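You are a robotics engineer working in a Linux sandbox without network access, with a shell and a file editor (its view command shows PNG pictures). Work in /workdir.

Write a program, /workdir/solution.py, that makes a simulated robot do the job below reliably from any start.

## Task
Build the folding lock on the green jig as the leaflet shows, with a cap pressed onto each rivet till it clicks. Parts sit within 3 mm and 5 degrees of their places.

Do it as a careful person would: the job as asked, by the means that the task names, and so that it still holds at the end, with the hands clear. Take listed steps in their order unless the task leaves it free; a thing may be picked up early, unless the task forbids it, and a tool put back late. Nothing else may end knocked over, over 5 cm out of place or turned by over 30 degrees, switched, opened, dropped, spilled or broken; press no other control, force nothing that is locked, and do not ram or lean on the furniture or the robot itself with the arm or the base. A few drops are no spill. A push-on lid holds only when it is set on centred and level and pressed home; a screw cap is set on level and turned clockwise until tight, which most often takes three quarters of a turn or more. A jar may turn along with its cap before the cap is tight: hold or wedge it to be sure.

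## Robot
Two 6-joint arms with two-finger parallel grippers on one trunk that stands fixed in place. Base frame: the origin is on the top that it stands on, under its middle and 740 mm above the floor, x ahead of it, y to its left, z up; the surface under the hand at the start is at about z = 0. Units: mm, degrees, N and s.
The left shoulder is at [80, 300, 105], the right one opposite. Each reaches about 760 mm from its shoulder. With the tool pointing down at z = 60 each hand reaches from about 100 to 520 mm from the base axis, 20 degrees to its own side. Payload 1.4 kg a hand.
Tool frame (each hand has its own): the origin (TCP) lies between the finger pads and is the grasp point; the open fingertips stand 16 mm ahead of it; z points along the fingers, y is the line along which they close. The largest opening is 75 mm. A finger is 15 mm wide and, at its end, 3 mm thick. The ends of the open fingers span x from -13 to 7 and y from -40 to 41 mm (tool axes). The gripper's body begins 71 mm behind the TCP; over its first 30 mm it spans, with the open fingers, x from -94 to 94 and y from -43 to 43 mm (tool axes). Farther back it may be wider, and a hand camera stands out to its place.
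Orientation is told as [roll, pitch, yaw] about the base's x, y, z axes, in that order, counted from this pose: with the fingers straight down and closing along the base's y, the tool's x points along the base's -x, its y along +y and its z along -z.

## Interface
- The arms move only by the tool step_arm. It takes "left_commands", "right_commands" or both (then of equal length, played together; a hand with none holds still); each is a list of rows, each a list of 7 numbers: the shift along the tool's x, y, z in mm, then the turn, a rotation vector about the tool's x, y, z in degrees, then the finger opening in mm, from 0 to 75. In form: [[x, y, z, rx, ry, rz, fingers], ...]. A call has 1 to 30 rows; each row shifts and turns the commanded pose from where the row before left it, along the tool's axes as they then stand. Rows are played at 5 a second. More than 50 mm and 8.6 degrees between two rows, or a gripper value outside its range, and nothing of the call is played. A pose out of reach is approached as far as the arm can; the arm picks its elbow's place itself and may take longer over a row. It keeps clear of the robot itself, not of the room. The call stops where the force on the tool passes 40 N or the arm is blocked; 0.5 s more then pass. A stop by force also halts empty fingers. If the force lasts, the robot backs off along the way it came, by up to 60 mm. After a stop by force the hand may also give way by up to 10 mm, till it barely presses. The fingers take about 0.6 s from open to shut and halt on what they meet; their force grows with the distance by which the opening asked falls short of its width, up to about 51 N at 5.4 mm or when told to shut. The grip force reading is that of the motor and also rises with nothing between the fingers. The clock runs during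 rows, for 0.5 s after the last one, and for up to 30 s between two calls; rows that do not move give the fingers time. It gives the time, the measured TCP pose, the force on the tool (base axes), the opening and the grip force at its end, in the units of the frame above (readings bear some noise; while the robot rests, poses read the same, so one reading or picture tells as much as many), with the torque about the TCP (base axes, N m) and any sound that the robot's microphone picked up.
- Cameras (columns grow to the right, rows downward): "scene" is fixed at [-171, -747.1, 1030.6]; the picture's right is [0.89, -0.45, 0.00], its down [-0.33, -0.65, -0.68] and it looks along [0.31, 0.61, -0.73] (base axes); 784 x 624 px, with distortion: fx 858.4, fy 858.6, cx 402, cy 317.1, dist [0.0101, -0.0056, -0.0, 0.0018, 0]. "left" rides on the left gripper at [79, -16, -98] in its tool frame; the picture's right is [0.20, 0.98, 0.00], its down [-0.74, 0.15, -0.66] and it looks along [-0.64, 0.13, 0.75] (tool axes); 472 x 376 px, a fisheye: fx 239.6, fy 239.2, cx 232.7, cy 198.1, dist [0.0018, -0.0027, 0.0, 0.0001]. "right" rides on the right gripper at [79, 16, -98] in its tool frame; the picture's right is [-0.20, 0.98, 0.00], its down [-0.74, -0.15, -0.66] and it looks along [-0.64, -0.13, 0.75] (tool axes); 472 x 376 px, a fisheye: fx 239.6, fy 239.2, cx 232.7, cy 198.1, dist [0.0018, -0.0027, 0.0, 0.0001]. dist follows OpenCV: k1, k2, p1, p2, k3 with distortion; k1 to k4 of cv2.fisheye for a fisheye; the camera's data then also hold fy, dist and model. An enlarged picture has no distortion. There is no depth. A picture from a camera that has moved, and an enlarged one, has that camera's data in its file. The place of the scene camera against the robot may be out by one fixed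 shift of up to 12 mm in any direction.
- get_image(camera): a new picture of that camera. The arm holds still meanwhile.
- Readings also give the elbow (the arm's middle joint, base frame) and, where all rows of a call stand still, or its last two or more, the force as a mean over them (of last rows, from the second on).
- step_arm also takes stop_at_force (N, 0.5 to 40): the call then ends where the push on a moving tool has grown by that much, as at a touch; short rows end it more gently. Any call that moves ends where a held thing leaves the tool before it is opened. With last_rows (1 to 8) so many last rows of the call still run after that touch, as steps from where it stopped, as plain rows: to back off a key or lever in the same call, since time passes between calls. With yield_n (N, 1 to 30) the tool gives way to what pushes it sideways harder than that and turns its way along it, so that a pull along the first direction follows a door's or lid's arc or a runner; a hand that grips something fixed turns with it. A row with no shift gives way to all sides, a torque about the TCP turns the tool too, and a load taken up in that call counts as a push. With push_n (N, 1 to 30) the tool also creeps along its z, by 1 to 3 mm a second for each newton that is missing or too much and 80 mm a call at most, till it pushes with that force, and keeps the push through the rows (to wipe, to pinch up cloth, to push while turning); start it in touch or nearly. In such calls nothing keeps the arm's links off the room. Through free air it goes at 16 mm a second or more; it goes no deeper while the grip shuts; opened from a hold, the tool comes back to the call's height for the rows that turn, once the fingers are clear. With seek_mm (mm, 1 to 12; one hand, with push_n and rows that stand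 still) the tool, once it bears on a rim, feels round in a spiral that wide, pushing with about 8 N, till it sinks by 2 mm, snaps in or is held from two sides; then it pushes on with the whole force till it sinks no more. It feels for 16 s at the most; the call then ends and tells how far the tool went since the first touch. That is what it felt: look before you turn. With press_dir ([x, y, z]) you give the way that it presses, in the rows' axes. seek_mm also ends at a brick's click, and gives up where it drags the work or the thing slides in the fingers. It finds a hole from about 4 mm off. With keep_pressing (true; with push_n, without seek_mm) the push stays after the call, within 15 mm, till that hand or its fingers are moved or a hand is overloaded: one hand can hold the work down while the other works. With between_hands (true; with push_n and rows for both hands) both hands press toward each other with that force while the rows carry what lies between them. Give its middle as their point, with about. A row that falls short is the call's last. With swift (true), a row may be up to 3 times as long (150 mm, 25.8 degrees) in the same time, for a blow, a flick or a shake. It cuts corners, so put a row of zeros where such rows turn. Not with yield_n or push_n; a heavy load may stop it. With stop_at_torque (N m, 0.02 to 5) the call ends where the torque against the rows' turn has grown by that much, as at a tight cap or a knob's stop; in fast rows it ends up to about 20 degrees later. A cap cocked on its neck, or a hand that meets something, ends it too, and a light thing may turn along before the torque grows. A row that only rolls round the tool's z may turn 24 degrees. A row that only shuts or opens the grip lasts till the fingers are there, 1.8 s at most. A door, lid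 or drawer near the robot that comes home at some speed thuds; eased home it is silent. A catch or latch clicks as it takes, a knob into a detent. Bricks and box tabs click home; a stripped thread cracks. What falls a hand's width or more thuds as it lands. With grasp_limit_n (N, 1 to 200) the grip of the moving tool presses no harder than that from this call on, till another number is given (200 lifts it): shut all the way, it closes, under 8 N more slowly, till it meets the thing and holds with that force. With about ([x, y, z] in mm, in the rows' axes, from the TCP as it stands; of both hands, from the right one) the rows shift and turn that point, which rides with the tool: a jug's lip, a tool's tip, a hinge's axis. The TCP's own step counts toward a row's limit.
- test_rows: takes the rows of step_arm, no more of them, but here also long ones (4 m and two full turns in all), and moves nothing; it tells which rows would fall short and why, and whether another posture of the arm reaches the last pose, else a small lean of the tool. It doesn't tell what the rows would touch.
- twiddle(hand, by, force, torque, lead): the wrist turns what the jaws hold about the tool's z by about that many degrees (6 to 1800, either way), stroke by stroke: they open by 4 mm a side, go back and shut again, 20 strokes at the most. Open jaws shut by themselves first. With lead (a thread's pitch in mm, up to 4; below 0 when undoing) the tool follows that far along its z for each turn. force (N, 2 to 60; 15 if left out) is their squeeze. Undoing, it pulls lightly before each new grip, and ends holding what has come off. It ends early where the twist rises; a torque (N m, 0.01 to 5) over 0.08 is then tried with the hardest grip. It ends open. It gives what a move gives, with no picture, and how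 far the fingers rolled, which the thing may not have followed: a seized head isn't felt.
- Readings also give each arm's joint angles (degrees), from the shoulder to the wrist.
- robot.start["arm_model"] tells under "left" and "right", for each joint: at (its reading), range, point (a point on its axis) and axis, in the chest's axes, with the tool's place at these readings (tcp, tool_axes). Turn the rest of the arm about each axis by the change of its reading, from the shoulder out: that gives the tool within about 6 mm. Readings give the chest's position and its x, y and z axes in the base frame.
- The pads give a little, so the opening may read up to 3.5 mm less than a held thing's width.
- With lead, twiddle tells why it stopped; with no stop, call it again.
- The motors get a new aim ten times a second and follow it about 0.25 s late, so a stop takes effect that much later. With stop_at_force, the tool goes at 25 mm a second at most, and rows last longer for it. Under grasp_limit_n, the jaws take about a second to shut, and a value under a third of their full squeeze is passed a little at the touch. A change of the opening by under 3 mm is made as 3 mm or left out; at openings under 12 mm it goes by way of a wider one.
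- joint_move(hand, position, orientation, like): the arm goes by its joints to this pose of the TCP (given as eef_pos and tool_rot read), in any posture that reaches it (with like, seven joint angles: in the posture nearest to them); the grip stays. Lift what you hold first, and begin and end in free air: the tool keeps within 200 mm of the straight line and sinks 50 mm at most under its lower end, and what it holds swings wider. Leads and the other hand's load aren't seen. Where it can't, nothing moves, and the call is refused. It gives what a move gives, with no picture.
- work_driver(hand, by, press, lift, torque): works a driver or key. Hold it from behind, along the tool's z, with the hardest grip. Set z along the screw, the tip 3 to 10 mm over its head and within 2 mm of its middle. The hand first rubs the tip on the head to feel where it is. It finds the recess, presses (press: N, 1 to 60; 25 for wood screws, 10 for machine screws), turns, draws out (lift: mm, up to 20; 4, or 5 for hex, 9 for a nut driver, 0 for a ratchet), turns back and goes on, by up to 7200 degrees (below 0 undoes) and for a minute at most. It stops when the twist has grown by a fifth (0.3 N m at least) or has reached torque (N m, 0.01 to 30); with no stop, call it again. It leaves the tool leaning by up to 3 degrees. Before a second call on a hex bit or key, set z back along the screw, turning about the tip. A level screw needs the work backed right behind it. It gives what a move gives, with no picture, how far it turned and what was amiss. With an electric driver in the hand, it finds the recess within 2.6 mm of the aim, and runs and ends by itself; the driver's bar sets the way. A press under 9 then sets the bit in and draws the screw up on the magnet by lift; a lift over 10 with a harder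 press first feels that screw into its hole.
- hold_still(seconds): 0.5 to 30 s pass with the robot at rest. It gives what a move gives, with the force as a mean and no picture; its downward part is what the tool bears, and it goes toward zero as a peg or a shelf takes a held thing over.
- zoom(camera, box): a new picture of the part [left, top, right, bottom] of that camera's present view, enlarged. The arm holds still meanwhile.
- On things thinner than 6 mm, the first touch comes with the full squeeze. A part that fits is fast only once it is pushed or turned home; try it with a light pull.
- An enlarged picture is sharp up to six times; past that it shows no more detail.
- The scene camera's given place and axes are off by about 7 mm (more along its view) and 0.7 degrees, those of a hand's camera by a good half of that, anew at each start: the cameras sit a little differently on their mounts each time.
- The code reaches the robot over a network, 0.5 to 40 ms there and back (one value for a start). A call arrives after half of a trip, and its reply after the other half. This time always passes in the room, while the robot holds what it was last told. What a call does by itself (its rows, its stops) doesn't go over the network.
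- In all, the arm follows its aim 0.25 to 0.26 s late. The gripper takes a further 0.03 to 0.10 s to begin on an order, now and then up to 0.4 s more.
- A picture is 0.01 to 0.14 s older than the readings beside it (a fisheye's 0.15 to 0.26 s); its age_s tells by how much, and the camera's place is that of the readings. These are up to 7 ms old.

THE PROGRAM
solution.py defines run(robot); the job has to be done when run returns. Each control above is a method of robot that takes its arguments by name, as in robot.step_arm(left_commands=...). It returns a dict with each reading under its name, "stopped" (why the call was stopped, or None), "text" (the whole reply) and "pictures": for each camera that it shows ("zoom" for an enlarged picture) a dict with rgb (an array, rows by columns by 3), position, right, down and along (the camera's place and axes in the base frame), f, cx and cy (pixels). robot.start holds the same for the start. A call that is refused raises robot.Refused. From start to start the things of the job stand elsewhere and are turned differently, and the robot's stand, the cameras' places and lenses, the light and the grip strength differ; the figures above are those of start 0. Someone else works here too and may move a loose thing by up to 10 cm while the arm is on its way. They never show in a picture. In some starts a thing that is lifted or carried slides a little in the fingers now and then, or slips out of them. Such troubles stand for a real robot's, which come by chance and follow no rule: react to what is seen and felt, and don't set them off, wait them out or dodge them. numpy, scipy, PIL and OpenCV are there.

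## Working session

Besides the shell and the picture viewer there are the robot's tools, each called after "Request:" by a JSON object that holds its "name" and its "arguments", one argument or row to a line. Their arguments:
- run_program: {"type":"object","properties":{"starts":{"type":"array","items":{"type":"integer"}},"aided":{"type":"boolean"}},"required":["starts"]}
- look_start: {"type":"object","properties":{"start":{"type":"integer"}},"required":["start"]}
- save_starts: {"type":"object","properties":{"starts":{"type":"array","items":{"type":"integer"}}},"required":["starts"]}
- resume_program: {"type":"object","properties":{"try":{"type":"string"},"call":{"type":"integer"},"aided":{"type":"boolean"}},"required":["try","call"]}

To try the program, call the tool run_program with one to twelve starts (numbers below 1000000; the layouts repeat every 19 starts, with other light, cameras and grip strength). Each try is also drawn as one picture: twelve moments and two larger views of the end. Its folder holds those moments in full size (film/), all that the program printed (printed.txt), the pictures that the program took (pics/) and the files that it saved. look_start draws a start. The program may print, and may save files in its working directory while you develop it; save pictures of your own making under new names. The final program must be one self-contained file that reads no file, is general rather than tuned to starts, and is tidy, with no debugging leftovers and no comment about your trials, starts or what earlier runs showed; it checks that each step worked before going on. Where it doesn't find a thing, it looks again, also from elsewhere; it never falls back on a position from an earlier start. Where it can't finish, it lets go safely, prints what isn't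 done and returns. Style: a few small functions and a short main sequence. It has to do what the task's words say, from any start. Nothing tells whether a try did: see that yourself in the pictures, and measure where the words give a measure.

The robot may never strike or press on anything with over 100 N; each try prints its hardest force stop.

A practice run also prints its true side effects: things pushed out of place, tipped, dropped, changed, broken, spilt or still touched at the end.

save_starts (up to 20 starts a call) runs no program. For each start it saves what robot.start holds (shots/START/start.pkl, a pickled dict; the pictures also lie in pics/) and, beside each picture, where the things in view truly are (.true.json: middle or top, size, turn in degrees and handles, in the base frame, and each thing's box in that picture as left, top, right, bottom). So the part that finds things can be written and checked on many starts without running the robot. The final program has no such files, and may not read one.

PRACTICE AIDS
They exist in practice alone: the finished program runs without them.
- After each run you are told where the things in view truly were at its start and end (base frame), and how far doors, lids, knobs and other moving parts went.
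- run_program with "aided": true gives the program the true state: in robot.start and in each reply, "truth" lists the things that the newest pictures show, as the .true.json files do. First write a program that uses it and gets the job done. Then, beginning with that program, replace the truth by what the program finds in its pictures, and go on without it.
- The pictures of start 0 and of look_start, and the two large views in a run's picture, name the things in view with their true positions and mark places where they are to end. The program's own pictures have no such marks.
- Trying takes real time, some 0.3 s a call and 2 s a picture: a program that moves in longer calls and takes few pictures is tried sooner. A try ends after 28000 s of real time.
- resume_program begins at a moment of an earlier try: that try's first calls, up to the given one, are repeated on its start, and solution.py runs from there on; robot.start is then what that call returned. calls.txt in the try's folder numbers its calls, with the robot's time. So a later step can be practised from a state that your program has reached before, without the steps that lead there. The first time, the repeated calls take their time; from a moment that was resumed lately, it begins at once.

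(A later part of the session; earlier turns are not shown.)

```bash
cd /workdir && cat src/p4_arm.py src/p5_survey.py src/p6_bench.py src/p7_scan.py
```

```text
# ---------------------------------------------------------------- the arms

class Trouble(Exception):
    """A step has not worked."""


class Lost(Trouble):
    """A part is not where it was thought to be."""


# What an arm's readings miss, by rows: the joints' zeros, their sag per N m, the seat of its base and that of its camera.
USUAL_ERRORS = np.array([[0] * 6, [0, 0.05, 0.08, 0.5, 0.5, 0], [0, 0, -3.5, 0, -0.9, 0], [0] * 6])
ERROR_SPREAD = np.array([[0.6, 1, 1.2, 3, 1.5, 4], [0, 0.05, 0.12, 0.3, 0.3, 0], [1.5, 1.5, 2, 0.3, 0.4, 0], [0.3, 0.2, 0.6, 0.4, 0.25, 0.25]])
PLAY = np.array([0.12, 0, 0, 0, 0, 0])


class Arm:
    def __init__(self, robot, hand):
        self.robot, self.hand = robot, hand
        self.errors, self.tint = USUAL_ERRORS, np.zeros(2)
        self.lens = robot.start["pictures"][hand]
        self.q, self.lag, self.clicked = None, np.zeros(6), False
        self.take(robot.start)
        self.aim, self.trail, self.grip, self.parked = self.q, np.zeros(6), 75.0, True
        self.load, self.askew = None, False  # the part in the fingers, in the tool's frame, and whether it may sit crooked
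        camera = shift(*self.lens["position"])
        camera[:3, :3] = Rotation.from_matrix(np.array([self.lens[k] for k in ("right", "down", "along")]).T).as_matrix()
        self.mount = inv(tool_of(hand, self.q)) @ camera

    def take(self, reply):
        """Notes the readings of a reply."""
        pose = shift(*reply[self.hand + "_eef_pos"])
        pose[:3, :3] = Rotation.from_euler("xyz", reply[self.hand + "_tool_rot"], degrees=True).as_matrix()
        q = joints_of(self.hand, pose @ DOWN)
        if self.q is not None:
            self.lag = np.clip(self.lag - (q - self.q), -PLAY, PLAY)
        self.q, self.opening, self.reply = q, reply[self.hand + "_opening"], reply
        self.clicked |= any(sound in str(reply.get("heard")) for sound in ("snap", "click"))

    def bend(self, q):
        return self.errors[0] + self.errors[1] * weight_torques(self.hand, q)

    @property
    def seat(self):
        return shift(*SHOULDER[self.hand]) @ motion(self.errors[2]) @ shift(*-SHOULDER[self.hand])

    @property
    def camera(self):
        return motion(self.errors[3]) @ self.mount

    def tool_at(self, q):
        """Where the tool truly is at these readings of the motors."""
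        return self.seat @ tool_of(self.hand, q + self.bend(q))

    @property
    def tool(self):
        return self.tool_at(self.q + self.lag)

    def motors_for(self, tool):
        q = joints_of(self.hand, inv(self.seat) @ tool)
        return q - self.bend(q - self.errors[0])

    def strain(self, force):
        """How far the aims of the soft joints have to lead for the fingers to exert a force."""
        frames = chain(self.hand, self.q)
        return np.degrees(torques(frames, carry(frames[-1], [0, 0, 12]), force) / STIFFNESS)

    def rows(self, start, aims):
        poses = tool_of(self.hand, np.array([start, *aims]))
        return [[*map(float, step), float(self.grip)] for step in step_between(poses[:-1], poses[1:])]

    def play(self, aims):
        """Sends one row for each aim of the joints."""
        for first in range(0, len(aims), 30):
            some = aims[first:first + 30]
            self.take(self.robot.step_arm(**{self.hand + "_commands": self.rows(self.aim, some)}))
            self.aim = some[-1]
            if self.reply["stopped"] or "out of reach" in self.reply["text"]:
                reason = self.reply["stopped"] or "the arm fell short"
                self.take(self.robot.hold_still(seconds=1))
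                self.aim, self.trail = self.q, np.zeros(6)
                raise Trouble(reason)

    def ramp(self, start, end, stride):
        """Aims from start to end, at most `stride` mm apart."""
        if np.isnan(end).any():
            raise Trouble("a place is out of reach")
        poses = tool_of(self.hand, np.linspace(start, end, 9))
        step = step_between(poses[:-1], poses[1:])
        count = 8 * max(norm(step[:, :3], axis=1).max() / stride, norm(step[:, 3:], axis=1).max() / min(7, stride / 2))
        return list(np.linspace(start, end, int(count) + 2)[1:])

    def follow(self, way, stride=35.0, rest=1):
        aims = [self.aim]
        for q in way:
            aims += self.ramp(aims[-1], q, stride)
        self.play(aims[1:] + aims[-1:] * rest)

    def arrive(self, way):
        """Follows a way through free air and notes how far the joints stay behind their aims."""
        self.follow(way, rest=2)
        self.trail = self.aim - self.q - self.lag

    def glide(self, tool, stride=8.0):
        """Goes straight to a pose nearby; it may touch something on the way."""
        self.follow([self.motors_for(tool) + self.trail], stride)

    def approach(self, tool, tolerance):
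        """Goes to a pose nearby in free air, and corrects its aim until it is well over or under it."""
        for _ in range(4):
            self.glide(tool)
            self.trail = self.trail + 0.7 * (self.motors_for(tool) - self.q - self.lag)
            miss = self.tool[:3, 3] - tool[:3, 3]
            if norm(miss * [1, 1, 0.4]) < tolerance:
                break

    def descend(self, tool):
        """Goes down to a pose until it is there or rests on something."""
        for _ in range(3):
            self.glide(tool, 6)
            short = self.tool[2, 3] - tool[2, 3]
            if short < 0.8:
                break
            self.trail = self.trail + self.motors_for(tool) - self.motors_for(shift(z=min(short, 3)) @ tool)

    def set_grip(self, opening):
        self.grip = opening
        self.play([self.aim] * 3)

    def view(self, picture):
        view = View(picture, np.eye(4))
        view.arm, view.q, view.opening = self, self.q + self.lag, self.opening
        return self.locate(view)

    def locate(self, view):
        """Places a view of this arm by what is now known of its errors."""
        view.tool = self.tool_at(view.q)
        view.pose = view.tool @ self.camera
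        view.solids = moved(view.tool, [*fingers(view.opening), (PALM, shift(-40))])
        return view

    def look(self):
        return self.view(self.robot.get_image(camera=self.hand)["pictures"][self.hand])

    def zoom(self, points, border=6.0):
        """An enlarged picture of some points, with a border in mm around them."""
        whole = View(self.lens, self.tool @ self.camera)
        pixels = whole.project(points)
        low, high = pixels.min(0), pixels.max(0)
        half = np.clip((high - low).max() / 2 + border * whole.focal[0] / norm(points - whole.eye, axis=1).min(), 38, 150)
        middle = np.clip((low + high) / 2, half, np.array(whole.rgb.shape[1::-1]) - 1 - half)
        box = [int(v) for v in np.r_[middle - half, middle + half]]
        return self.view(self.robot.zoom(camera=self.hand, box=box)["pictures"]["zoom"])


def pointing(x, y, z, yaw=0.0, pitch=0.0, roll=0.0):
    """A tool pose; a positive pitch raises the camera."""
    return shift(x, y, z) @ turn(Z, yaw) @ turn(Y, pitch) @ turn(X, roll) @ DOWN


# ---------------------------------------------------------------- finding the jig and gauging the arms on it

CELL = 2.0
PLAN = np.stack(np.meshgrid(np.arange(20, 660, CELL), np.arange(-620, 620, CELL), indexing="ij"), -1)


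def cell_of(points):
    """The row and column of the plan under some points."""
    cells = np.rint((np.asarray(points)[..., :2] - PLAN[0, 0]) / CELL).astype(int)
    return tuple(np.moveaxis(np.clip(cells, 0, np.array(PLAN.shape[:2]) - 1), -1, 0))


def blurred(image, mm):
    return cv2.GaussianBlur(image.astype(np.float32), (0, 0), mm / CELL)


def from_above(view, z):
    """A view laid out on the level z: red and blue against green, brightness (all as logarithms), and where it is valid."""
    points = np.dstack([PLAN, np.full(PLAN.shape[:2], z)])
    coarse = points[1::4, 1::4]
    seen = view.sees(coarse.reshape(-1, 3)).reshape(coarse.shape[:2]).astype(np.uint8)
    seen = cv2.erode(np.kron(seen, np.ones((4, 4), np.uint8)), np.ones((5, 5))) > 0
    logs = np.log(sample(cv2.GaussianBlur(view.rgb.astype(np.float32), (0, 0), 0.7), view.project(points)) + 4)
    return np.dstack([logs[..., ::2] - logs[..., 1:2] - view.arm.tint, logs[..., 1]]), seen


def gauge_mount(arm, views):
    """Finds how the camera sits on the hand from the outline of the open fingers."""
    views, pieces = [View({**arm.lens, "rgb": view.rgb}, arm.mount) for view in views], fingers(75, -0.05)
    pose = find(views, pieces, [np.eye(4)], [12, 12, 12, 0, 0, 0], 1.5, [5, 5, 5, 0.7, 0.7, 0.7]).pose
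    arm.mount = inv(pose) @ arm.mount


def gauge_tint(arm, views):
    """Takes the commonest colour of the top as this camera's grey."""
    colours = np.vstack([picture[seen & (PLAN[..., 0] < 400), :2] for picture, seen in (from_above(view, 0) for view in views)])
    usual = np.median(colours, 0)
    for radius in (0.2, 0.15, 0.1, 0.1):
        usual = np.median(colours[norm(colours - usual, axis=1) < radius], 0)
    arm.tint = arm.tint + usual


def rings_in(view):
    """The directions from the camera to pale rings on green."""
    level = BOARD + 2.2
    picture, seen = from_above(view, level)
    r = norm(np.indices((21, 21)) - 10, axis=0) * CELL
    band, hole, around = (np.clip(np.minimum(r - a, b - r) / CELL + 0.5, 0, 1) for a, b in ((9, 13), (-9, 6), (16, 20)))
    band, hole, around = (cv2.filter2D(picture, -1, zone / zone.sum()) for zone in (band, hole, around))
    red = [1, 0, 1]
    contrast = (2 * band - hole - around) @ red / 2
    found = (contrast > 0.3) & (contrast == cv2.dilate(contrast, np.ones((15, 15)))) & ((band - hole) @ red > 0.25)
    found &= (around[..., :2] < band[..., :2] - [0.1, 0]).all(-1) & (cv2.erode(seen.astype(np.uint8), np.ones((13, 13))) > 0)
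    rays = []
    for i, j in np.argwhere(found[1:-1, 1:-1] & (norm(PLAN - view.eye[:2], axis=-1) < 330)[1:-1, 1:-1]) + 1:
        peak = [(c - a) / (2 * (2 * b - a - c)) for a, b, c in (contrast[i - 1:i + 2, j], contrast[i, j - 1:j + 2])]
        rays.append(carry(inv(view.pose), [*(PLAN[i, j] + CELL * np.array(peak)), level]))
    return [ray / norm(ray) for ray in rays]


def on_level(view, ray, z):
    way = view.pose[:3, :3] @ ray
    return view.eye + way * (z - view.eye[2]) / way[2]


def place_jig(sightings):
    """The pose of the jig, or that turned end for end, that puts its rings nearest to the sightings."""
    votes = np.zeros(PLAN.shape[:2])
    np.add.at(votes, cell_of([on_level(view, ray, BOARD) for view, ray in sightings]), 1)
    votes, middles = np.sqrt(blurred(votes, 12)), PLAN[20:-60:2, 100:-100:2].reshape(-1, 2)
    best = 0, None
    for yaw in range(0, 180, 3):
        score = votes[cell_of(middles[:, None] + carry(turn(Z, yaw), PINS[:6])[:, :2])].sum(1)
        best = max(best, (score.max(), shift(*middles[score.argmax()]) @ turn(Z, yaw)), key=lambda b: b[0])
    return best[1]


def gauge_arms(sightings, jig, reach):
    """Fits the arms' errors and the jig's pose to the sightings within `reach` of a ring; gives that pose and the misses."""
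    rings, groups = PINS[:6] + [0, 0, 2.2], {}
    for view, ray in sightings:
        distances = norm(carry(jig, rings) - on_level(view.arm.locate(view), ray, BOARD), axis=1)
        if distances.min() < reach:
            groups.setdefault(view.arm, []).append((view.q, ray, rings[distances.argmin()]))
    groups = {arm: [np.array(column) for column in zip(*rows)] for arm, rows in groups.items()}

    def adopt(p):
        pose, misses = jig @ shift(p[0], p[1]) @ turn(Z, p[2]), []
        for (arm, (q, rays, points)), errors in zip(groups.items(), p[3:].reshape(-1, 4, 6)):
            arm.errors = USUAL_ERRORS + ERROR_SPREAD * errors
            seen = carry(inv(arm.tool_at(q) @ arm.camera) @ pose, points[:, None])[:, 0]
            misses.append(np.degrees(seen / norm(seen, axis=1, keepdims=True) - rays))
        return pose, np.vstack(misses)

    def residuals(p):
        off = adopt(p)[1] / (reach / 60)
        return np.r_[(off / (1 + (off ** 2).sum(1, keepdims=True) / 4) ** 0.3).ravel(), p[3:]]

    known = [(arm.errors - USUAL_ERRORS) / np.maximum(ERROR_SPREAD, 1e-9) for arm in groups]
    pose, misses = adopt(least_squares(residuals, np.r_[0, 0, 0, np.ravel(known)], method="lm", max_nfev=1500).x)
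    return pose, norm(misses, axis=1)


def right_way_round(jig, views):
    """The rings look the same with the jig turned end for end; its board does not."""
    middle = shift(*PINS[:6].mean(0) * [1, 1, 0])
    ways = [jig, jig @ middle @ turn(Z, 180) @ inv(middle)]
    spread = [2, 2, 2, 0.5, 0.5, 0.5]
    return max(ways, key=lambda way: sum(refine([view.arm.locate(view)], JIG[6:], way, spread, reach=2).evidence for view in views))


# ---------------------------------------------------------------- the bench and moving over it

CLEAR = 52.0  # a height above all parts
FROM_SHOULDER = np.min([norm(PLAN - p[:2], axis=-1) for p in SHOULDER.values()], 0)
TRUNK = 400.0 * (np.minimum(FROM_SHOULDER, norm(PLAN, axis=-1)) < 55)
CRAMPED = (np.maximum(0, 105 - FROM_SHOULDER) / 8) ** 2 + 2 * (PLAN[..., 0] < 50)  # the cost of coming near the robot itself
WORK_AREA = (PLAN[..., 0] > 110) & (FROM_SHOULDER > 80) & (FROM_SHOULDER < 580)
EASY_JOINTS = np.array([0, 5, 98, 75, 0, 0])
PARKED = {"left": pointing(270, 400, 145, 20, -4), "right": pointing(290, -340, 145, -10, -4)}


def hand_points(opening):
    """Points on the fingers, from shut to this opening, and on the body of the hand and its camera."""
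    points = [(x, y, z) for x in np.linspace(-94, 94, 9) for y in (-45, -15, 15, 45) for z in (-71, -120, -190)]
    points += [(110, y, -98) for y in (-16, 16)]
    for z in (16, 13, 9, 4, -2, -10, -20, -33, -47, -62):
        outer = opening / 2 + np.interp(-z, [-16, 11.6, 42, 62], [2.6, 7.3, 19.7, 25])
        for x in np.linspace(-5.2 - 1.15 * (16 - z), 6.5, 3 + (16 - z) // 8):
            points += [(x, y, z) for y in (-outer, 3 - opening / 2, opening / 2 - 3, outer)]
    return np.array(points)


def covered(points):
    """The cells of the plan under the hull of some points."""
    hull = cv2.convexHull(np.rint((points[:, 1::-1] - PLAN[0, 0, ::-1]) / CELL * 16).astype(np.int32))
    return cv2.fillConvexPoly(np.zeros(PLAN.shape[:2], np.uint8), hull, 1, shift=4) > 0


def stacked(heights, pieces):
    for shape, pose in pieces:
        for corners in shape.solids:
            heights = np.maximum(heights, covered(carry(pose, corners)) * carry(pose, corners)[:, 2].max())
    return heights + np.zeros(PLAN.shape[:2], np.float32)


def widened(heights, mm):
    size = 2 * round(mm / CELL) + 1
    return cv2.dilate(heights.astype(np.float32), cv2.getStructuringElement(cv2.MORPH_ELLIPSE, (size, size)))


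def overlap(heights, poses, points):
    """How deep points that ride on each pose dip into a height map; negative where they are above it."""
    placed = carry(poses.astype(np.float32), points)
    return (heights[cell_of(placed)] - placed[..., 2]).max(-1)
< truncated lines 316-430 >
...""Pictures of the whole top, never twice from quite the same places."""
    places = [(330, 300, 0), (380, 310, 50), (290, 320, 90), (300, 300, -85), (290, 140, 35), (260, 130, -40), (230, 60, -110)]
    views = []
    for arm, side in zip(bench.arms, (-1, 1)):
        for x, y, yaw in places + bench.random.uniform(-1, 1, (len(places), 3)) * [8, 15, 6]:
            views.append(look_from(bench, arm, pointing(x, side * y, 140, side * yaw, -4)))
    return views


def gauge(bench):
    """Finds the jig and learns each arm's errors from views of its rings; gives those views."""
    views = overview(bench)
    for arm in bench.arms:
        own = [view for view in views if view.arm is arm]
        gauge_mount(arm, own)
        gauge_tint(arm, own)
    sightings = [(view, ray) for view in views for ray in rings_in(view.arm.locate(view))]
    if len(sightings) < 8:
        raise Trouble("the jig was not found")
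    jig = place_jig(sightings)
    for reach in (35, 15):
        jig, _ = gauge_arms(sightings, jig, reach)
    bench.jig = right_way_round(jig, views)
    far_end = carry(bench.jig, JIG[7][0].corners)[:, 0].max()
    unknown = np.maximum(2 * (PLAN[..., 0] - far_end), norm(PLAN - bench.jig[:2, 3], axis=-1) - 300)
    bench.tall = np.maximum(TRUNK, unknown)
    for arm in bench.arms[::-1]:
        for q in ring_vantages(bench, arm):
            views.append(look_from(bench, arm, arm.tool_at(q)))
            sightings += [(views[-1], ray) for ray in rings_in(views[-1])]
    for reach in (35, 15, 7):
        jig, misses = gauge_arms(sightings, jig, reach)
    if np.median(misses) > 0.4:
        raise Trouble("the views of the jig do not agree")
    bench.jig = right_way_round(jig, views)
    return views


# ---------------------------------------------------------------- mapping the top

TRAY = [(slab(299, 189, 0.3, 8, 5), np.eye(4))]
LEAFLET = [(Shape([at_height(outline(0, 297, 210, 1, 1), 0)], spacing=5), shift(z=4.5) @ turn(Y, -60.5))]
RAILS = 17.0  # the level of the links on their rack
FLAT = [5, 5, 0.3, 0.1, 0.1, 3]  # the spread of a pose on a known level


def mosaic(views, z):
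    """The level z as the nearest views show it: redness, blueness and brightness against the bare top."""
    pictures, distances = np.zeros((3, len(views), *PLAN.shape[:2]), np.float16), []
    for n, view in enumerate(views):
        picture, seen = from_above(view, z)
        pictures[:, n] = np.moveaxis(picture, -1, 0)
        distances.append(np.where(seen, norm(PLAN - view.eye[:2], axis=-1), 999).astype(np.int16))
    used = distances < np.minimum(450, np.min(distances, 0) + 130)
    middle, seen = np.maximum(0, used.sum(0) - 1)[None] // 2, used.any(0)
    red, blue, bright = (np.take_along_axis(np.sort(np.where(used, p, 99), 0), middle, 0)[0].astype(float) for p in pictures)
    return seen * red, seen * blue, seen * (bright - np.median(bright[seen & (PLAN[..., 0] < 400)]))


def depth_in(mask):
    """How far each cell lies inside a mask, in mm."""
    return cv2.distanceTransform(mask.astype(np.uint8), cv2.DIST_L2, 5).clip(0, 1000) * CELL


def patches(mask, least, thinnest, gaps=0.0):
    """The patches of a mask of at least so many square mm, without their thin parts and with their gaps filled."""
    mask = depth_in(depth_in(depth_in(mask) <= thinnest / 2) <= (thinnest + gaps) / 2) > gaps / 2
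    count, labels, stats, _ = cv2.connectedComponentsWithStats(mask.astype(np.uint8))
    return [labels == i for i in range(1, count) if stats[i, 4] * CELL ** 2 > least]


def place_of(patch):
    """The middle of a patch, with x along its length."""
    points = PLAN[patch]
    return shift(*points.mean(0)) @ turn(Z, heading(np.linalg.eigh(np.cov(points.T))[1][:, 1]))


def leaflet_heights(bench, views):
    """The leaflet stands somewhere beyond the jig."""
    far_end = carry(bench.jig, JIG[7][0].corners)[:, 0].max()
    places = [shift(far_end + x, bench.jig[1, 3] + y) for x in (20, 80, 140) for y in range(-150, 151, 60)]
    fit = find(closest(views, np.array([far_end, bench.jig[1, 3], 0]), 24)[::3], LEAFLET, places, [40, 40, 0, 0, 0, 4], 5, [10, 10, 2, 0.3, 1, 3])
    if fit.match < 0.42:
        return np.clip(2 * (PLAN[..., 0] - far_end), 0, 400)
    x, y, _ = carry(inv(fit.pose), at_height(PLAN.reshape(-1, 2), 0)).T.reshape(3, *PLAN.shape[:2])
    return widened(np.clip(6 + 1.8 * x, 0, 270) * (abs(y) < 210), 4)


def map_tall_things(bench, views):
    """The leaflet and any heap of cloth."""
    red = mosaic(views, 8)[0]
    bench.tall = np.maximum(TRUNK, leaflet_heights(bench, views))
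    for patch in patches((red < -0.3) & (bench.tall == 0) & (widened(stacked(0, moved(bench.jig, JIG)), 20) == 0), 2500, 8, 30):
        bench.tall = np.maximum(bench.tall, patch * np.minimum(130, 40 + 2 * depth_in(patch)))


def map_boards(bench, views):
    """The wooden boards on which the parts lie."""
    red, blue, _ = mosaic(views, 8)
    bench.boards = []
    for patch in patches((red - blue > 0.28) & (red < 0.7), 20000, 10, 44):
        poses = place_of(patch) @ turn(Z, [-12, -6, 0, 6, 12])
        pose = find(closest(views, poses[0, :3, 3], 6), TRAY, poses, [30, 30, 0, 0, 0, 3], 3, FLAT).pose
        bench.boards.append((TRAY[0][0], shift(*pose[:2, 3], 1) @ turn(Z, heading(pose[:3, 0]))))


# ---------------------------------------------------------------- finding the parts

def shadow(view, corners, z):
    """The cells of the level z that some corners cover in a view."""
    way = corners - view.eye
    return covered(view.eye + way * (z - view.eye[2]) / way[:, 2:])


def peaks(rank, least, apart):
    """The cells in which a map is highest within so many mm, the highest first."""
    cells = np.argwhere((rank > least) & (rank == widened(rank, apart)))
    return tuple(cells[np.argsort(-rank[tuple(cells.T)])].T)


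def link_suspects(bench, views):
    """The poses on the plan of bars that are darker or greyer than what lies beside them; known parts are painted out."""
    red, _, bright = mosaic(views, 16)
    shade, bare = bright + 1.5 * abs(red), widened(stacked(0, [part.piece for part in bench.loose]), 2) == 0
    shade = np.where(bare, shade, blurred(shade * bare, 30) / blurred(bare, 30)).astype(np.float32)
    yaws, contrasts = np.arange(0, 180, 10), []
    for yaw in yaws:
        x, y = np.tensordot(turn(Z, -yaw)[:2, :2], (np.indices((81, 81)) - 40) * CELL, 1)
        zones = ((abs(x) < 75) & (abs(y - middle) < half) for middle, half in ((0, 9), (-21, 4), (21, 4)))
        bar, *sides = (cv2.filter2D(shade, -1, zone / zone.sum()) for zone in zones)
        contrasts.append(np.quantile(sides, 0.25, 0) - bar)
    cells = peaks(np.max(contrasts, 0).astype(np.float32) * bench.area, 0.1, 22)
    places = shift(*PLAN[cells].T) @ turn(Z, yaws[np.argmax(contrasts, 0)[cells]])
    built = [bench.jig @ slot.pose for slot in bench.built if slot.kind is LINK]
    return [place for place in places
            if not any(norm(place[:2, 3] - link[:2, 3]) < 25 and abs(place[:3, 0] @ link[:3, 0]) > 0.97 for link in built)]


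def head_suspects(bench, views):
    """The poses on the plan of large orange patches."""
    red = mosaic(views, 20)[0]
    wood = np.percentile(red[bench.levels() == 9], 75) if bench.boards else 0.35
    return [place_of(patch) for patch in patches((red > wood + 0.11) & (bench.tall == 0), 1000, 14, 4)]


def oddness(bench, view, z):
    """How much each place differs from the surface that it is on, times how well the view tells that, and that weight."""
    picture, seen = from_above(view, z)
    coarse = np.clip(picture * [100, 100, 40] + [128, 128, 0], 0, 255).astype(np.uint8)
    slabs = [carry(pose, shape.corners) for shape, pose in bench.slabs]
    bare = ~np.any([shadow(view, corners, z) for corners in slabs], 0)
    for shape, pose in moved(bench.jig, bench.assembly) + [part.piece for part in bench.loose if not part.kind.round]:
        if shape is not JIG[7][0]:
            seen &= ~shadow(view, carry(pose, shape.corners), z)
    odd, told = np.zeros(seen.shape), np.zeros(seen.shape)
    neutral = (np.indices(seen.shape).sum(0) % 2 * 255).astype(np.uint8)[..., None]
    for surface in [bare] + [shadow(view, corners[corners[:, 2] > 5], z) for corners in slabs]:
        inside = depth_in(surface & seen) > 2.5
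        usual = cv2.medianBlur(np.where(inside[..., None], coarse, neutral), 21).astype(np.float32)
        odd, told = odd + inside * norm((coarse - usual) / [67, 67, 40], axis=-1), told + inside
    weight = told * np.exp(-norm(PLAN - view.eye[:2], axis=-1) / 70)
    return odd * weight, weight


def small_suspects(bench, views):
    """Spots that differ from their surface, the plainest first, as points."""
    total = sum(np.array(oddness(bench, view, 10)) for view in views)
    odd = blurred(total[0], 4) / (blurred(total[1], 4) + 0.02)
    on_jig, orange = bench.levels() == BOARD, [slot.piece for slot in bench.built if slot.kind in (CAP, HEAD)]
    odd += blurred(mosaic(views, 30)[0] > 0.4, 4) * on_jig * (widened(stacked(0, moved(bench.jig, orange)), 10) == 0)
    apart = depth_in(stacked(bench.tall, [part.piece for part in bench.loose if not part.kind.round]) == 0)
    cells = peaks((odd * (apart > 5) * bench.area).astype(np.float32), 0.13, 16)
    rank = (odd * np.clip(apart / 30, 0, 1) * np.where(on_jig, 0.5, 1))[cells]
    return at_height(PLAN[cells][np.argsort(-rank)], 12)


def looks_like(view, kind, pose):
    """Whether a part's colour is there: caps and the head are orange, the rest is grey."""
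    inside = carry(pose, kind.middle + 0.8 * (kind.shape.corners - kind.middle))
    logs = np.log(sample(view.rgb, view.project(inside)[None])[0] + 4.0)
    if kind is RIVET:
        return np.median(np.ptp(logs, axis=1)) < 0.25
    return kind is LINK or np.percentile(logs[:, 0] - logs[:, 2], 85) > 0.6


def levels_for(bench, kind, place, reach):
    """The levels on which a part could lie near a pose on the plan."""
    ground = stacked(bench.levels(), moved(bench.jig, [slot.piece for slot in bench.built if slot.kind is LINK]))
    levels = set(ground[cell_of(carry(place, at_height(circle(reach), 0)))].round())
    if not kind.round and max(levels) >= BOARD:
        levels |= {BOARD + 4, BOARD + 11, BOARD + 18, BOARD + 25}
    return levels | ({RAILS} if kind is LINK and 9 in levels else set())


def recognise(bench, views, kind, place, reach):
    """The best fit of a part of some kind near a pose on the plan, whichever way up and on whichever level it lies."""
    levels, around = levels_for(bench, kind, place, reach + 5), moved(bench.jig, [slot.piece for slot in bench.built])
    yaws, pitch, fits = [-6, 6, 174, 186] if kind is LINK else np.arange(0, 360, 20), 1.3 if kind.round else 2.5, []
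    for rest in kind.rests:
        for level in levels:
            poses = place @ kind.grounded(kind.lying(rest, yaws), level)
            reaches = [reach, reach, 0, 0, 0, 0 if len(poses) == 1 else 7 if kind is LINK else 10]
            fit = find(views, kind.pieces, poses, reaches, pitch, [4, 4, 0.7, 1, 1, 8], around, 6)
            supported = level in levels_for(bench, kind, shift(*carry(fit.pose, kind.middle)), 4 if kind.round else 20)
            if fit.length and supported and looks_like(views[0], kind, fit.pose):
                fits.append(fit)
    best = max([Fit(place), *fits], key=lambda fit: fit.evidence)
    if (len(levels) > 1 or BOARD in levels) and 0 < best.match < 0.62:
        lean = 24 if kind.round else 10
        leaning = find(views, kind.pieces, [best.pose], [6, 6, 0, lean, lean, 0], pitch, [4, 4, 3, 6, 6, 6], around)
        best = leaning if leaning.match > best.match + 0.06 else best
    return best


def visits(bench, points, within):
    """Brings a camera near to each of some points; yields its arm and the numbers of the points that are then in view."""
    places = [vantages(bench, arm) for arm in bench.arms]
    distances = [sight(arm, q, points) for arm, q in zip(bench.arms, places)]
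    least = np.array([np.maximum(d.min(0), within - 25) + norm(points - SHOULDER[arm.hand], axis=1) / 100
                      for arm, d in zip(bench.arms, distances)])
    for n, (arm, q) in enumerate(zip(bench.arms, places)):
        near = (distances[n] < least[n] + 25) & (least.argmin(0) == n)
        while near.any():
            best = np.argmax(near.sum(1) - norm(q - arm.q, axis=1) / 100 - 9 * ~near.any(1))
            arm.grip = 75.0
            travel(bench, arm, arm.tool_at(q[best]))
            yield arm, np.flatnonzero(near[best])
            near &= ~near[best]


def missing(bench, kind):
    known = bench.built + bench.loose + [arm.load for arm in bench.arms if arm.load]
    return sum(slot.kind is kind for slot in SLOTS) - sum(part.kind is kind for part in known)


def admit(bench, fits, margin=0.0):
    """Adds parts to the loose ones, the best fit first, if some are missing and no known part is in their place."""
    for kind, fit in sorted(fits, key=lambda f: -f[1].match):
        part, others = Part(kind, fit.pose), bench.loose + [Part(slot.kind, bench.jig @ slot.pose) for slot in bench.built]
        taken = stacked(0, [other.piece for other in others])[cell_of(part.middle)] > part.middle[2]
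        if fit.match > kind.least_match + margin and missing(bench, kind) > 0 and not taken:
            bench.loose.append(part)


def find_large_parts(bench, views):
    for kind, suspects, spare in ((HEAD, head_suspects, 3), (LINK, link_suspects, 2), (LINK, link_suspects, 10)):
        if missing(bench, kind) > 0:
            places = suspects(bench, views)[:missing(bench, kind) + spare]
            admit(bench, [(kind, recognise(bench, closest(views, carry(p, [0, 0, 20]), 3), kind, p, 20)) for p in places])


def find_small_parts(bench, views):
    """Looks closely at the spots that stand out, and at last at the rings and rivets that should be free."""
    slots = [carry(bench.jig, slot.middle) for slot in bench.open_slots if slot.kind.round]
    spots, fits = np.vstack([small_suspects(bench, views)[:30], *slots[:6]]), []
    while len(spots) and (wanted := missing(bench, RIVET) + missing(bench, CAP)) > 0:
        batch, spots = spots[:wanted + 2], spots[wanted + 2:]
        for arm, numbers in visits(bench, batch, 120):
            for spot in batch[numbers]:
                view = arm.zoom(spot[None], 26)
                fits += [(kind, recognise(bench, [view], kind, shift(*spot[:2]), 15)) for kind in (RIVET, CAP)]
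        admit(bench, fits, 0.1)
    admit(bench, fits)


def follow_jig(bench, views):
    """Searches for the jig if it is no longer where it was."""
    views = closest(views, bench.jig[:3, 3], 6)
    if refine(views, bench.assembly, bench.jig, FLAT, reach=3).match < 0.25:
        poses = [shift(x, y) @ bench.jig @ turn(Z, yaw) for x in (-70, 0, 70) for y in (-70, 0, 70) for yaw in range(-30, 31, 10)]
        fit = find(views, bench.assembly, poses, [50, 50, 0, 0, 0, 5], 4, FLAT, tries=4)
        bench.jig = fit.pose if fit.match > 0.33 else bench.jig
```

```bash
cd /workdir && cat src/p8_plan.py
```

```text
# ---------------------------------------------------------------- choosing grasps and places to change hands

HOVER = 45.0  # mm above a grasp or a place from which the hand comes down
HOP = 2.0  # the cost of setting a part down and picking it up again
LEANS = np.arange(-18, 19, 6)  # a part that is let go leaning by so much falls onto its face
ASIDE = np.vstack([[0, 0], circle(2.5, count=8)[1:]])  # in a tight spot the fingers may miss a part's middle by so much


def efforts(bench, arm, heights, kind, poses, grasps, slack=0.0):
    """For each pose of a part and each grasp: how awkward it is for an arm, and the tool's pose, a little higher if need be."""
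    tools = poses.astype(np.float32)[:, None, None] @ (kind.spins @ grasps[:, None]).astype(np.float32)
    costs = np.full(tools.shape[:3], np.inf)
    points, maps = hand_points(kind.opening), [widened(heights, 2), widened(heights, 7)]
    upright = np.argwhere((tools[..., 2, 2] < -np.cos(np.radians(46 + 2.5 * slack))) & (abs(tools[..., 2, 1]) < 0.55))
    for some in np.array_split(upright, 1 + len(upright) // 1500):
        some = tuple(some.T)
        room = np.minimum(*(joint_room(arm.hand, arm.motors_for(shift(z=z) @ tools[some])) for z in (0, HOVER)))
        some, room = tuple(index[room > 3.5 - slack] for index in some), room[room > 3.5 - slack]
        placed = carry(tools[some], points)
        cells = cell_of(placed)
        rise, squeeze = (np.maximum(0, (m[cells] - placed[..., 2]).max(-1) + 1.3) for m in maps)
        pitch, roll = np.degrees(np.arcsin(tools[some][:, 2, :2].T))
        costs[some] = (((pitch - 5) / 28) ** 2 + (roll / 15) ** 2 + 3 * np.exp((4 - room) / 4) + CRAMPED[cells].max(-1)
                       + np.where(rise > 3.5 + slack, np.inf, (rise / 3) ** 2) + np.minimum(squeeze - rise, 5) / 2.5)
        tools[(*some, 2, 3)] += rise
    best = (costs + bench.whim(*costs.shape)).argmin(2)[..., None]
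    return np.take_along_axis(costs, best, 2)[..., 0], np.take_along_axis(tools, best[..., None, None], 2)[:, :, 0]


def resting_places(bench, kind):
    """Poses in which a part could lie on the bare top, most of them between the arms."""
    handy = bench.area & (FROM_SHOULDER > 150) & (FROM_SHOULDER < 400) & (abs(PLAN[..., 1]) < 480)
    spots = bench.random.permutation(PLAN[::5, ::5][handy[::5, ::5]])
    ways = np.vstack([kind.lying(rest, np.arange(0, 360, 30)) for rest in kind.rests])
    places = shift(*spots.T)[:, None] @ ways
    free = overlap(widened(bench.heights(), 14), places.reshape(-1, 4, 4), kind.shape.corners[::9]).reshape(-1, len(ways)) < 0.5
    shared = np.max([norm(spots - p[:2], axis=1) for p in SHOULDER.values()], 0) < 470
    chosen = np.r_[np.flatnonzero(free.any(1) & shared)[:18], np.flatnonzero(free.any(1) & ~shared)[:6]]
    return places[chosen][free[chosen]]


def buried(bench, part):
    """Whether another loose part lies on top of a part."""
    inside, z = depth_in(covered(part.corners)) > 4, part.corners[:, 2]
    others = [other.piece for other in bench.loose if other is not part and not other.kind.round]
    return (stacked(0, others)[inside] > (z.min() + 4 if part.kind.round else z.max())).any()


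class Plan:
    """What it costs to bring a part into a slot, set down on the way as often as need be; with no slot, to put it aside."""

    def __init__(self, bench, kind, slot=None):
        self.bench, self.kind, self.slot = bench, kind, slot
        self.places, grasps = resting_places(bench, kind), kind.grasps
        self.risks = kind.risks + bench.whim(2, len(grasps)) + bench.whim(2, 1)
        apart = step_between(*(np.stack(np.broadcast_arrays(grasps[:, None], grasps)).reshape(2, -1, 4, 4)))
        lean = norm(apart[:, 3:], axis=1).reshape(len(grasps), -1)
        leaning = np.where((lean < 1 + kind.round * LEANS.max()) & (norm(apart[:, :3], axis=1) < 5).reshape(lean.shape), (lean / 18) ** 2, np.inf)
        there = np.array([efforts(bench, arm, bench.heights(), kind, self.places, grasps)[0] for arm in bench.arms])
        direct = np.array([self.fitting(arm, grasps, 0)[0] for arm in bench.arms])
        self.held = direct
        for _ in range(4):
            self.lying = HOP + (there + (self.held + self.risks)[:, None]).min((0, 2)) if slot else np.zeros(len(self.places))
            via = (there + self.lying[:, None]).min(1, initial=np.inf)
            self.held = np.minimum(direct, (via[:, None] + leaning).min(2))

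    def fitting(self, arm, grasps, slack):
        """For each grasp: the cost of putting the part straight into the slot, and the tool's pose."""
        if not self.slot:
            return np.full(len(grasps), np.inf), grasps
        goal = Part(self.kind, self.bench.jig @ self.slot.pose)
        heights = np.where(covered(goal.corners), BOARD, self.bench.heights())
        costs, tools = efforts(self.bench, arm, heights, self.kind, goal.pose[None], grasps, slack)
        return 2 * costs[0], tools[0]

    def picking(self, part):
        """The least cost for a loose part, with the arm and the pose of its tool; at worst the fingers may graze an edge."""
        options = [(np.inf, None, None)]
        for graze in (0, 2, 4):
            if np.isinf([option[0] for option in options]).all() and not buried(self.bench, part):
                heights = -widened(-self.bench.heights(part), graze)
                for arm, onward in zip(self.bench.arms, self.held + self.risks):
                    costs, tools = efforts(self.bench, arm, heights, self.kind, shift(*ASIDE.T) @ part.pose, self.kind.grasps, graze / 2)
                    shallower = np.maximum(0, -(tools[..., :2, 2] * ASIDE[:, None]).sum(-1))
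                    costs += onward + norm(ASIDE, axis=1, keepdims=True) + 5 * shallower + 5 * graze + self.bench.whim()
                    options.append((costs.min(), arm, tools[np.unravel_index(costs.argmin(), costs.shape)]))
        return min(options, key=lambda option: option[0])

    def releasing(self, arm):
        """For the part in a hand: the tool's pose at which to let go, and how the part then lies, or None in its slot."""
        grasp, middle = inv(arm.load.pose), shift(*self.kind.middle)
        leans = LEANS if self.kind.round else np.zeros(1)
        grasps = middle @ turn(Y, leans) @ inv(middle) @ grasp
        costs, tools = efforts(self.bench, arm, self.bench.heights(), self.kind, self.places, grasps, 2.5)
        costs += (leans / 18) ** 2 + self.lying[:, None]
        direct, tool = self.fitting(arm, grasp[None], 2.5)
        if direct[0] < costs.min(initial=np.inf) and not arm.askew:
            return tool[0], None
        if np.isinf(costs).all():
            raise Trouble(f"there is no place for the {self.kind.name}")
        place, lean = np.unravel_index(costs.argmin(), costs.shape)
        return tools[place, lean], self.places[place]
```

```bash
cd /workdir && cat src/p9_work.py
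```

```text
# ---------------------------------------------------------------- handling the parts

def differs(a, b, mm, degrees):
    step = step_between(a, b)
    return norm(step[:3]) > mm or norm(step[3:]) > degrees


def examine(bench, arm, part):
    """Takes a close look at how a loose part lies."""
    place = shift(*part.middle[:2]) @ turn(Z, heading(part.pose[:3, 1]) - 90)
    fit = recognise(bench, [arm.zoom(part.corners, 14)], part.kind, place, 12)
    if fit.match < part.kind.least_match:
        raise Lost(f"a {part.kind.name} is no longer where it was")
    axis, middle = part.pose[:3, 2], shift(*part.kind.middle)
    mistaken = part.kind is CAP and abs(axis[2]) < 0.5 and axis @ fit.pose[:3, 2] < -0.9  # from the side its ends look alike
    part.pose = fit.pose @ middle @ turn(X, 180 * mistaken) @ inv(middle)


def check_grip(arm):
    low, high = arm.load.kind.widths
    if not low < arm.opening < high:
        name, arm.load = arm.load.kind.name, None
        raise Lost(f"the {name} is not between the fingers")


def squared(hold):
    """Between flat pads a part lies centred, and square to the line along which they close."""
    pitch = np.degrees(np.arctan2(hold[0, 2], hold[2, 2]))
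    return shift(hold[0, 3], 0, hold[2, 3]) @ turn(Y, pitch) @ turn(Z, 180 * (hold[1, 1] < 0))


def measure_hold(arm, view):
    """Finds how the part sits in the fingers; gives how well that fits the picture."""
    check_grip(arm)
    view = copy(view)
    view.pose, view.solids = arm.camera, fingers(view.opening)
    fit = track([view], arm.load.kind.pieces, squared(arm.load.pose), [7, 0, 7, 0, 18, 0], [1.5, 0.4, 1.5, 0.3, 2, 0.5])
    arm.load.pose = fit.pose
    return fit.match


def look_at_load(arm):
    return measure_hold(arm, arm.zoom(carry(arm.tool, arm.load.corners), 9))


def pick(bench, arm, part, tool):
    """Picks a part up, unless it turns out to lie differently."""
    arm.grip, before = part.kind.opening, copy(part)
    travel(bench, arm, shift(z=HOVER) @ tool)
    examine(bench, arm, part)
    if differs(before.pose, part.pose, 7, 7):
        return
    tool = shift(*part.middle) @ turn(Z, heading((part.pose @ inv(before.pose))[:3, 0])) @ shift(*-before.middle) @ tool
    arm.approach(shift(z=part.corners[:, 2].max() + 18 - tool[2, 3]) @ tool, 1.0)
    arm.descend(shift(z=-1.3) @ tool)
    arm.set_grip(0)
    bench.loose.remove(part)
    arm.load, arm.clicked = Part(part.kind, squared(inv(arm.tool) @ part.pose)), False
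    check_grip(arm)
    arm.glide(shift(z=HOVER) @ tool, 15)
    arm.askew = look_at_load(arm) < 0.54 and part.kind is LINK and part.middle[2] > 6


def let_go(arm):
    """Opens the fingers and lifts them."""
    tool, opening, arm.load = arm.tool, arm.load.kind.opening, None
    arm.set_grip(opening)
    arm.glide(shift(z=HOVER) @ tool, 15)


def set_down(bench, arm, tool, place):
    """Sets the part on the bare top, unless it has slid in the fingers on the way."""
    before = arm.load.pose
    travel(bench, arm, shift(z=HOVER) @ tool)
    look_at_load(arm)
    if differs(before, arm.load.pose, 2.5, 5):
        return
    tool = shift(z=max(0, -carry(tool, arm.load.corners)[:, 2].min())) @ tool
    arm.approach(shift(z=8) @ tool, 1.5)
    arm.descend(tool)
    bench.loose.append(Part(arm.load.kind, place))
    let_go(arm)


# ---------------------------------------------------------------- building a part in

def sight_jig(bench, arm, views, jig):
    """Where the jig is from this arm's present pose; it is searched for unless `jig` comes from a sighting just before."""
    marks = JIG + [slot.piece for slot in bench.built if slot.kind.round]
    cover = moved(jig, [slot.piece for slot in bench.built if not slot.kind.round])
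    cover += moved(arm.tool, [arm.load.piece]) if arm.load else []
    reaches = np.multiply([4.5, 4.5, 3, 0, 0, 0], jig is bench.jig)
    fit = find(views, marks, [jig], reaches, 1.5, [1.5, 1.5, 1.5, 0.4, 0.4, 0.4], cover)
    if fit.match < 0.25:
        raise Lost("the jig is no longer where it was")
    return fit.pose


def sight_slot(bench, arm, slot, jig):
    """Measures the hold and the jig's pose in the same pictures."""
    views = [arm.look(), arm.zoom(np.vstack([carry(arm.tool, arm.load.corners), carry(jig, slot.corners)]), 10)]
    measure_hold(arm, views[1])
    return sight_jig(bench, arm, views, jig)


def sits(bench, arm, slot, jig):
    """Whether a close look shows a built part in its slot."""
    views = [arm.look(), arm.zoom(carry(jig, slot.corners), 10)]
    jig = sight_jig(bench, arm, views, jig)
    around = moved(jig, JIG + [other.piece for other in bench.built if other is not slot])
    fit = track(views[1:], slot.kind.pieces, jig @ slot.pose, [4, 4, 0, 0, 0, 0], [1.5, 1.5, 0.4, 0.7, 0.7, 1], around)
    return fit.match > 0.22 and not differs(jig @ slot.pose, fit.pose, 3, 5)


def push(arm, tool, force):
    """Presses down at a pose with some force; gives by how much the tool stays above it."""
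    arm.follow([arm.motors_for(tool) + arm.trail + arm.strain([0, 0, -force])], 8)
    return arm.tool[2, 3] - tool[2, 3]


def press_till_click(arm, tool, forces):
    for force in forces:
        if not arm.clicked:
            with suppress(Trouble):
                push(arm, tool, force)
    with suppress(Trouble):
        arm.glide(tool)


def press_with_fingertips(arm, cap, tool):
    """For a cap that is too stiff to be pressed home while it is gripped."""
    arm.set_grip(0)
    tip = carry(tool, [np.clip(-40 * tool[2, 0], -4, 4), 0, 15])
    tool = shift(*carry(cap, [0, 0, 14]) - tip) @ tool
    arm.approach(shift(z=5) @ tool, 0.8)
    press_till_click(arm, tool, (8, 16, 24, 30, 36, 40))
    arm.glide(shift(z=HOVER) @ tool, 15)
    arm.set_grip(CAP.opening)


def insert(arm, slot, tool):
    """Lowers the part onto its place; whether it has gone down all the way."""
    arm.glide(tool, 4)
    return push(arm, tool, 3) < min(3.5, slot.entry / 2) or arm.clicked


def finish(bench, arm, slot, tool, jig):
    """Presses a cap home, lets go, and checks that the part sits."""
    press_till_click(arm, tool, (10, 15, 20, 25) if slot.kind is CAP else ())
    bench.built.append(slot)
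    let_go(arm)
    if not arm.clicked and not sits(bench, arm, slot, jig):
        bench.built.remove(slot)
        raise Lost(f"{slot.name} does not sit in its place")
    if slot.kind is CAP and not arm.clicked:
        press_with_fingertips(arm, jig @ slot.pose, tool)
        if not arm.clicked:
            print(f"Not done: {slot.name} is on its rivet but was not heard to click.")


def build_in(bench, arm, slot, tool):
    """Lines the part up over its ring or rivet and lowers it, a little to the side each time it has caught on the rim."""
    goal = inv(bench.jig) @ tool @ arm.load.pose
    goal[:3, 3] = slot.pose[:3, 3]
    travel(bench, arm, shift(z=HOVER) @ tool)
    jig, misses = bench.jig, 0
    for _ in range(14):
        jig = sight_slot(bench, arm, slot, jig)
        aside = carry(turn(Z, 137 * misses), [0.7 * np.sqrt(misses) * (misses > 1), 0, 0])
        tool = shift(*aside) @ jig @ goal @ inv(arm.load.pose)
        above = shift(z=slot.entry + 3) @ tool
        astray = carry(above, arm.load.corners) - carry(arm.tool, arm.load.corners)
        if norm(astray * [1, 1, 0.3], axis=1).max() < 1.6:
            if insert(arm, slot, tool):
                return finish(bench, arm, slot, tool, jig)
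            misses += 1
            arm.glide(shift(z=6) @ above)
        arm.approach(above, 0.6)
    raise Lost(f"{slot.name} does not go in")


# ---------------------------------------------------------------- the job

def deliver(bench, plan, parts):
    """Brings the part in a hand, or else the handiest of some parts, to the plan's goal; whether any was within reach."""
    for _ in range(14):
        if arm := bench.holder:
            tool, place = plan.releasing(arm)
            if place is None:
                build_in(bench, arm, plan.slot, tool)
                return True
            set_down(bench, arm, tool, place)
            if not arm.load and not plan.slot:
                return True
            parts = bench.loose[-1:]
        else:
            cost, arm, tool, part = min(((*plan.picking(part), part) for part in parts), key=lambda o: o[0], default=[np.inf] * 4)
            if np.isinf(cost):
                return False
            pick(bench, arm, part, tool)
    raise Trouble(f"no {plan.kind.name} came nearer to its place")


def near(bench, corners, mm):
    """The loose parts within so many mm of some corners, seen from above."""
    zone = widened(covered(corners), mm) > 0
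    return [part for part in bench.loose if (covered(part.corners) & zone).any()]


def put_aside(bench, parts):
    """Takes the first of some parts that is within reach to a free place; whether there was one."""
    return any(deliver(bench, Plan(bench, part.kind), [part]) for part in parts)


def fill(bench, slot):
    """Puts a part into a slot, or else moves something that is in the way of such a part."""
    parts = [part for part in bench.loose if part.kind is slot.kind]
    if not deliver(bench, Plan(bench, slot.kind, slot), parts):
        parts = [part for part in bench.loose if part.kind is slot.kind]
        if not put_aside(bench, [other for part in parts for other in near(bench, part.corners, 25) if other is not part]):
            raise Lost(f"there is no {slot.kind.name} within reach")


def inspect(bench):
    """Gives the built parts that are out of place, seen from two sides. Unless a cap holds them, they are loose again."""
    fast = [slot for slot in bench.built if any(slot.meets(cap) for cap in bench.built if cap.kind is CAP)]
    faulty = [slot for slot in bench.built if not (slot.kind is RIVET and slot in fast)
              and all(part.kind.round for part in near(bench, carry(bench.jig, slot.corners), 6))]
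    for _ in range(2):
        places = visits(bench, carry(bench.jig, [slot.middle for slot in faulty]), 110) if faulty else []
        faulty = [faulty[n] for arm, numbers in places for n in numbers if not sits(bench, arm, faulty[n], bench.jig)]
    for n, slot in enumerate(SLOTS):
        bared = any(slot.meets(lower) and lower not in bench.built for lower in SLOTS[:n])
        if slot in bench.built and slot not in fast and (slot in faulty or bared):
            bench.built.remove(slot)
    return faulty


def tidy_jig(bench):
    """Takes off what lies loose on the lock. After that, and before the first cap, all that is built is inspected."""
    lock, doubt = carry(bench.jig, np.vstack([slot.corners for slot in SLOTS])), bench.open_slots == CAP_SLOTS
    while put_aside(bench, near(bench, lock, 4)):
        doubt = True
    if doubt and inspect(bench):
        raise Lost("a built part is out of its place")


def scan(bench):
    """Looks the top over, from new places each time, for the jig, what is built on it and all other parts."""
    views = [arm.look() for arm, _ in visits(bench, at_height(PLAN[::20, ::20][bench.area[::20, ::20]], 10), 170)]
    follow_jig(bench, views)
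    bench.loose = []
    map_boards(bench, views)
    find_large_parts(bench, views)
    if inspect(bench):
        find_large_parts(bench, views)
    find_small_parts(bench, views)


def back_off(bench):
    """Lifts the working hand after a mishap."""
    for arm in bench.arms:
        if not arm.parked:
            if not arm.load:
                arm.set_grip(max(arm.grip, min(75, arm.opening + 12)))
            arm.glide(shift(z=max(0, 75 - arm.tool[2, 3])) @ arm.tool)
            if arm.load:
                check_grip(arm)


def empty_hands(bench):
    if bench.holder:
        deliver(bench, Plan(bench, bench.holder.load.kind), [])


def survey(bench):
    """Finds the jig, gauges the arms on it and maps what has to be kept clear of; whether that has worked."""
    try:
        views = gauge(bench)
        map_tall_things(bench, [view.arm.locate(view) for view in views])
        return True
    except (Trouble, bench.robot.Refused) as trouble:
        print("Trouble:", trouble)
        return False


def build(bench, mishaps=30):
    """Fills the slots in their order. After a mishap the hand backs off, and if a part is lost the top is looked over anew."""
    lost, shaken = not bench.loose, False
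    while bench.open_slots and mishaps > 0 and bench.failures < 8:
        try:
            if shaken:
                back_off(bench)
            if lost:
                empty_hands(bench)
                scan(bench)
            lost = shaken = False
            if not bench.holder:
                tidy_jig(bench)
            fill(bench, bench.open_slots[0])
            bench.failures = 0
        except (Trouble, bench.robot.Refused) as trouble:
            print("Trouble:", trouble)
            mishaps, bench.failures = mishaps - 1, bench.failures + 1
            lost, shaken = lost or isinstance(trouble, Lost), True


def withdraw(bench):
    """Sets down what is still held and takes both hands away."""
    for _ in range(3):
        with suppress(Trouble, bench.robot.Refused):
            back_off(bench)
            empty_hands(bench)
            for arm in bench.arms:
                park(bench, arm)
            break


def run(robot):
    bench, faulty = Bench(robot), []
    try:
        if any(survey(bench) for _ in range(4)):
            build(bench)
            with suppress(Trouble, robot.Refused):
                faulty = inspect(bench)
    finally:
        withdraw(bench)
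    undone = [slot.name for slot in SLOTS if slot in faulty or slot not in bench.built]
    print("Not done: " + ", ".join(undone) if undone else "All parts are in their places.")
```

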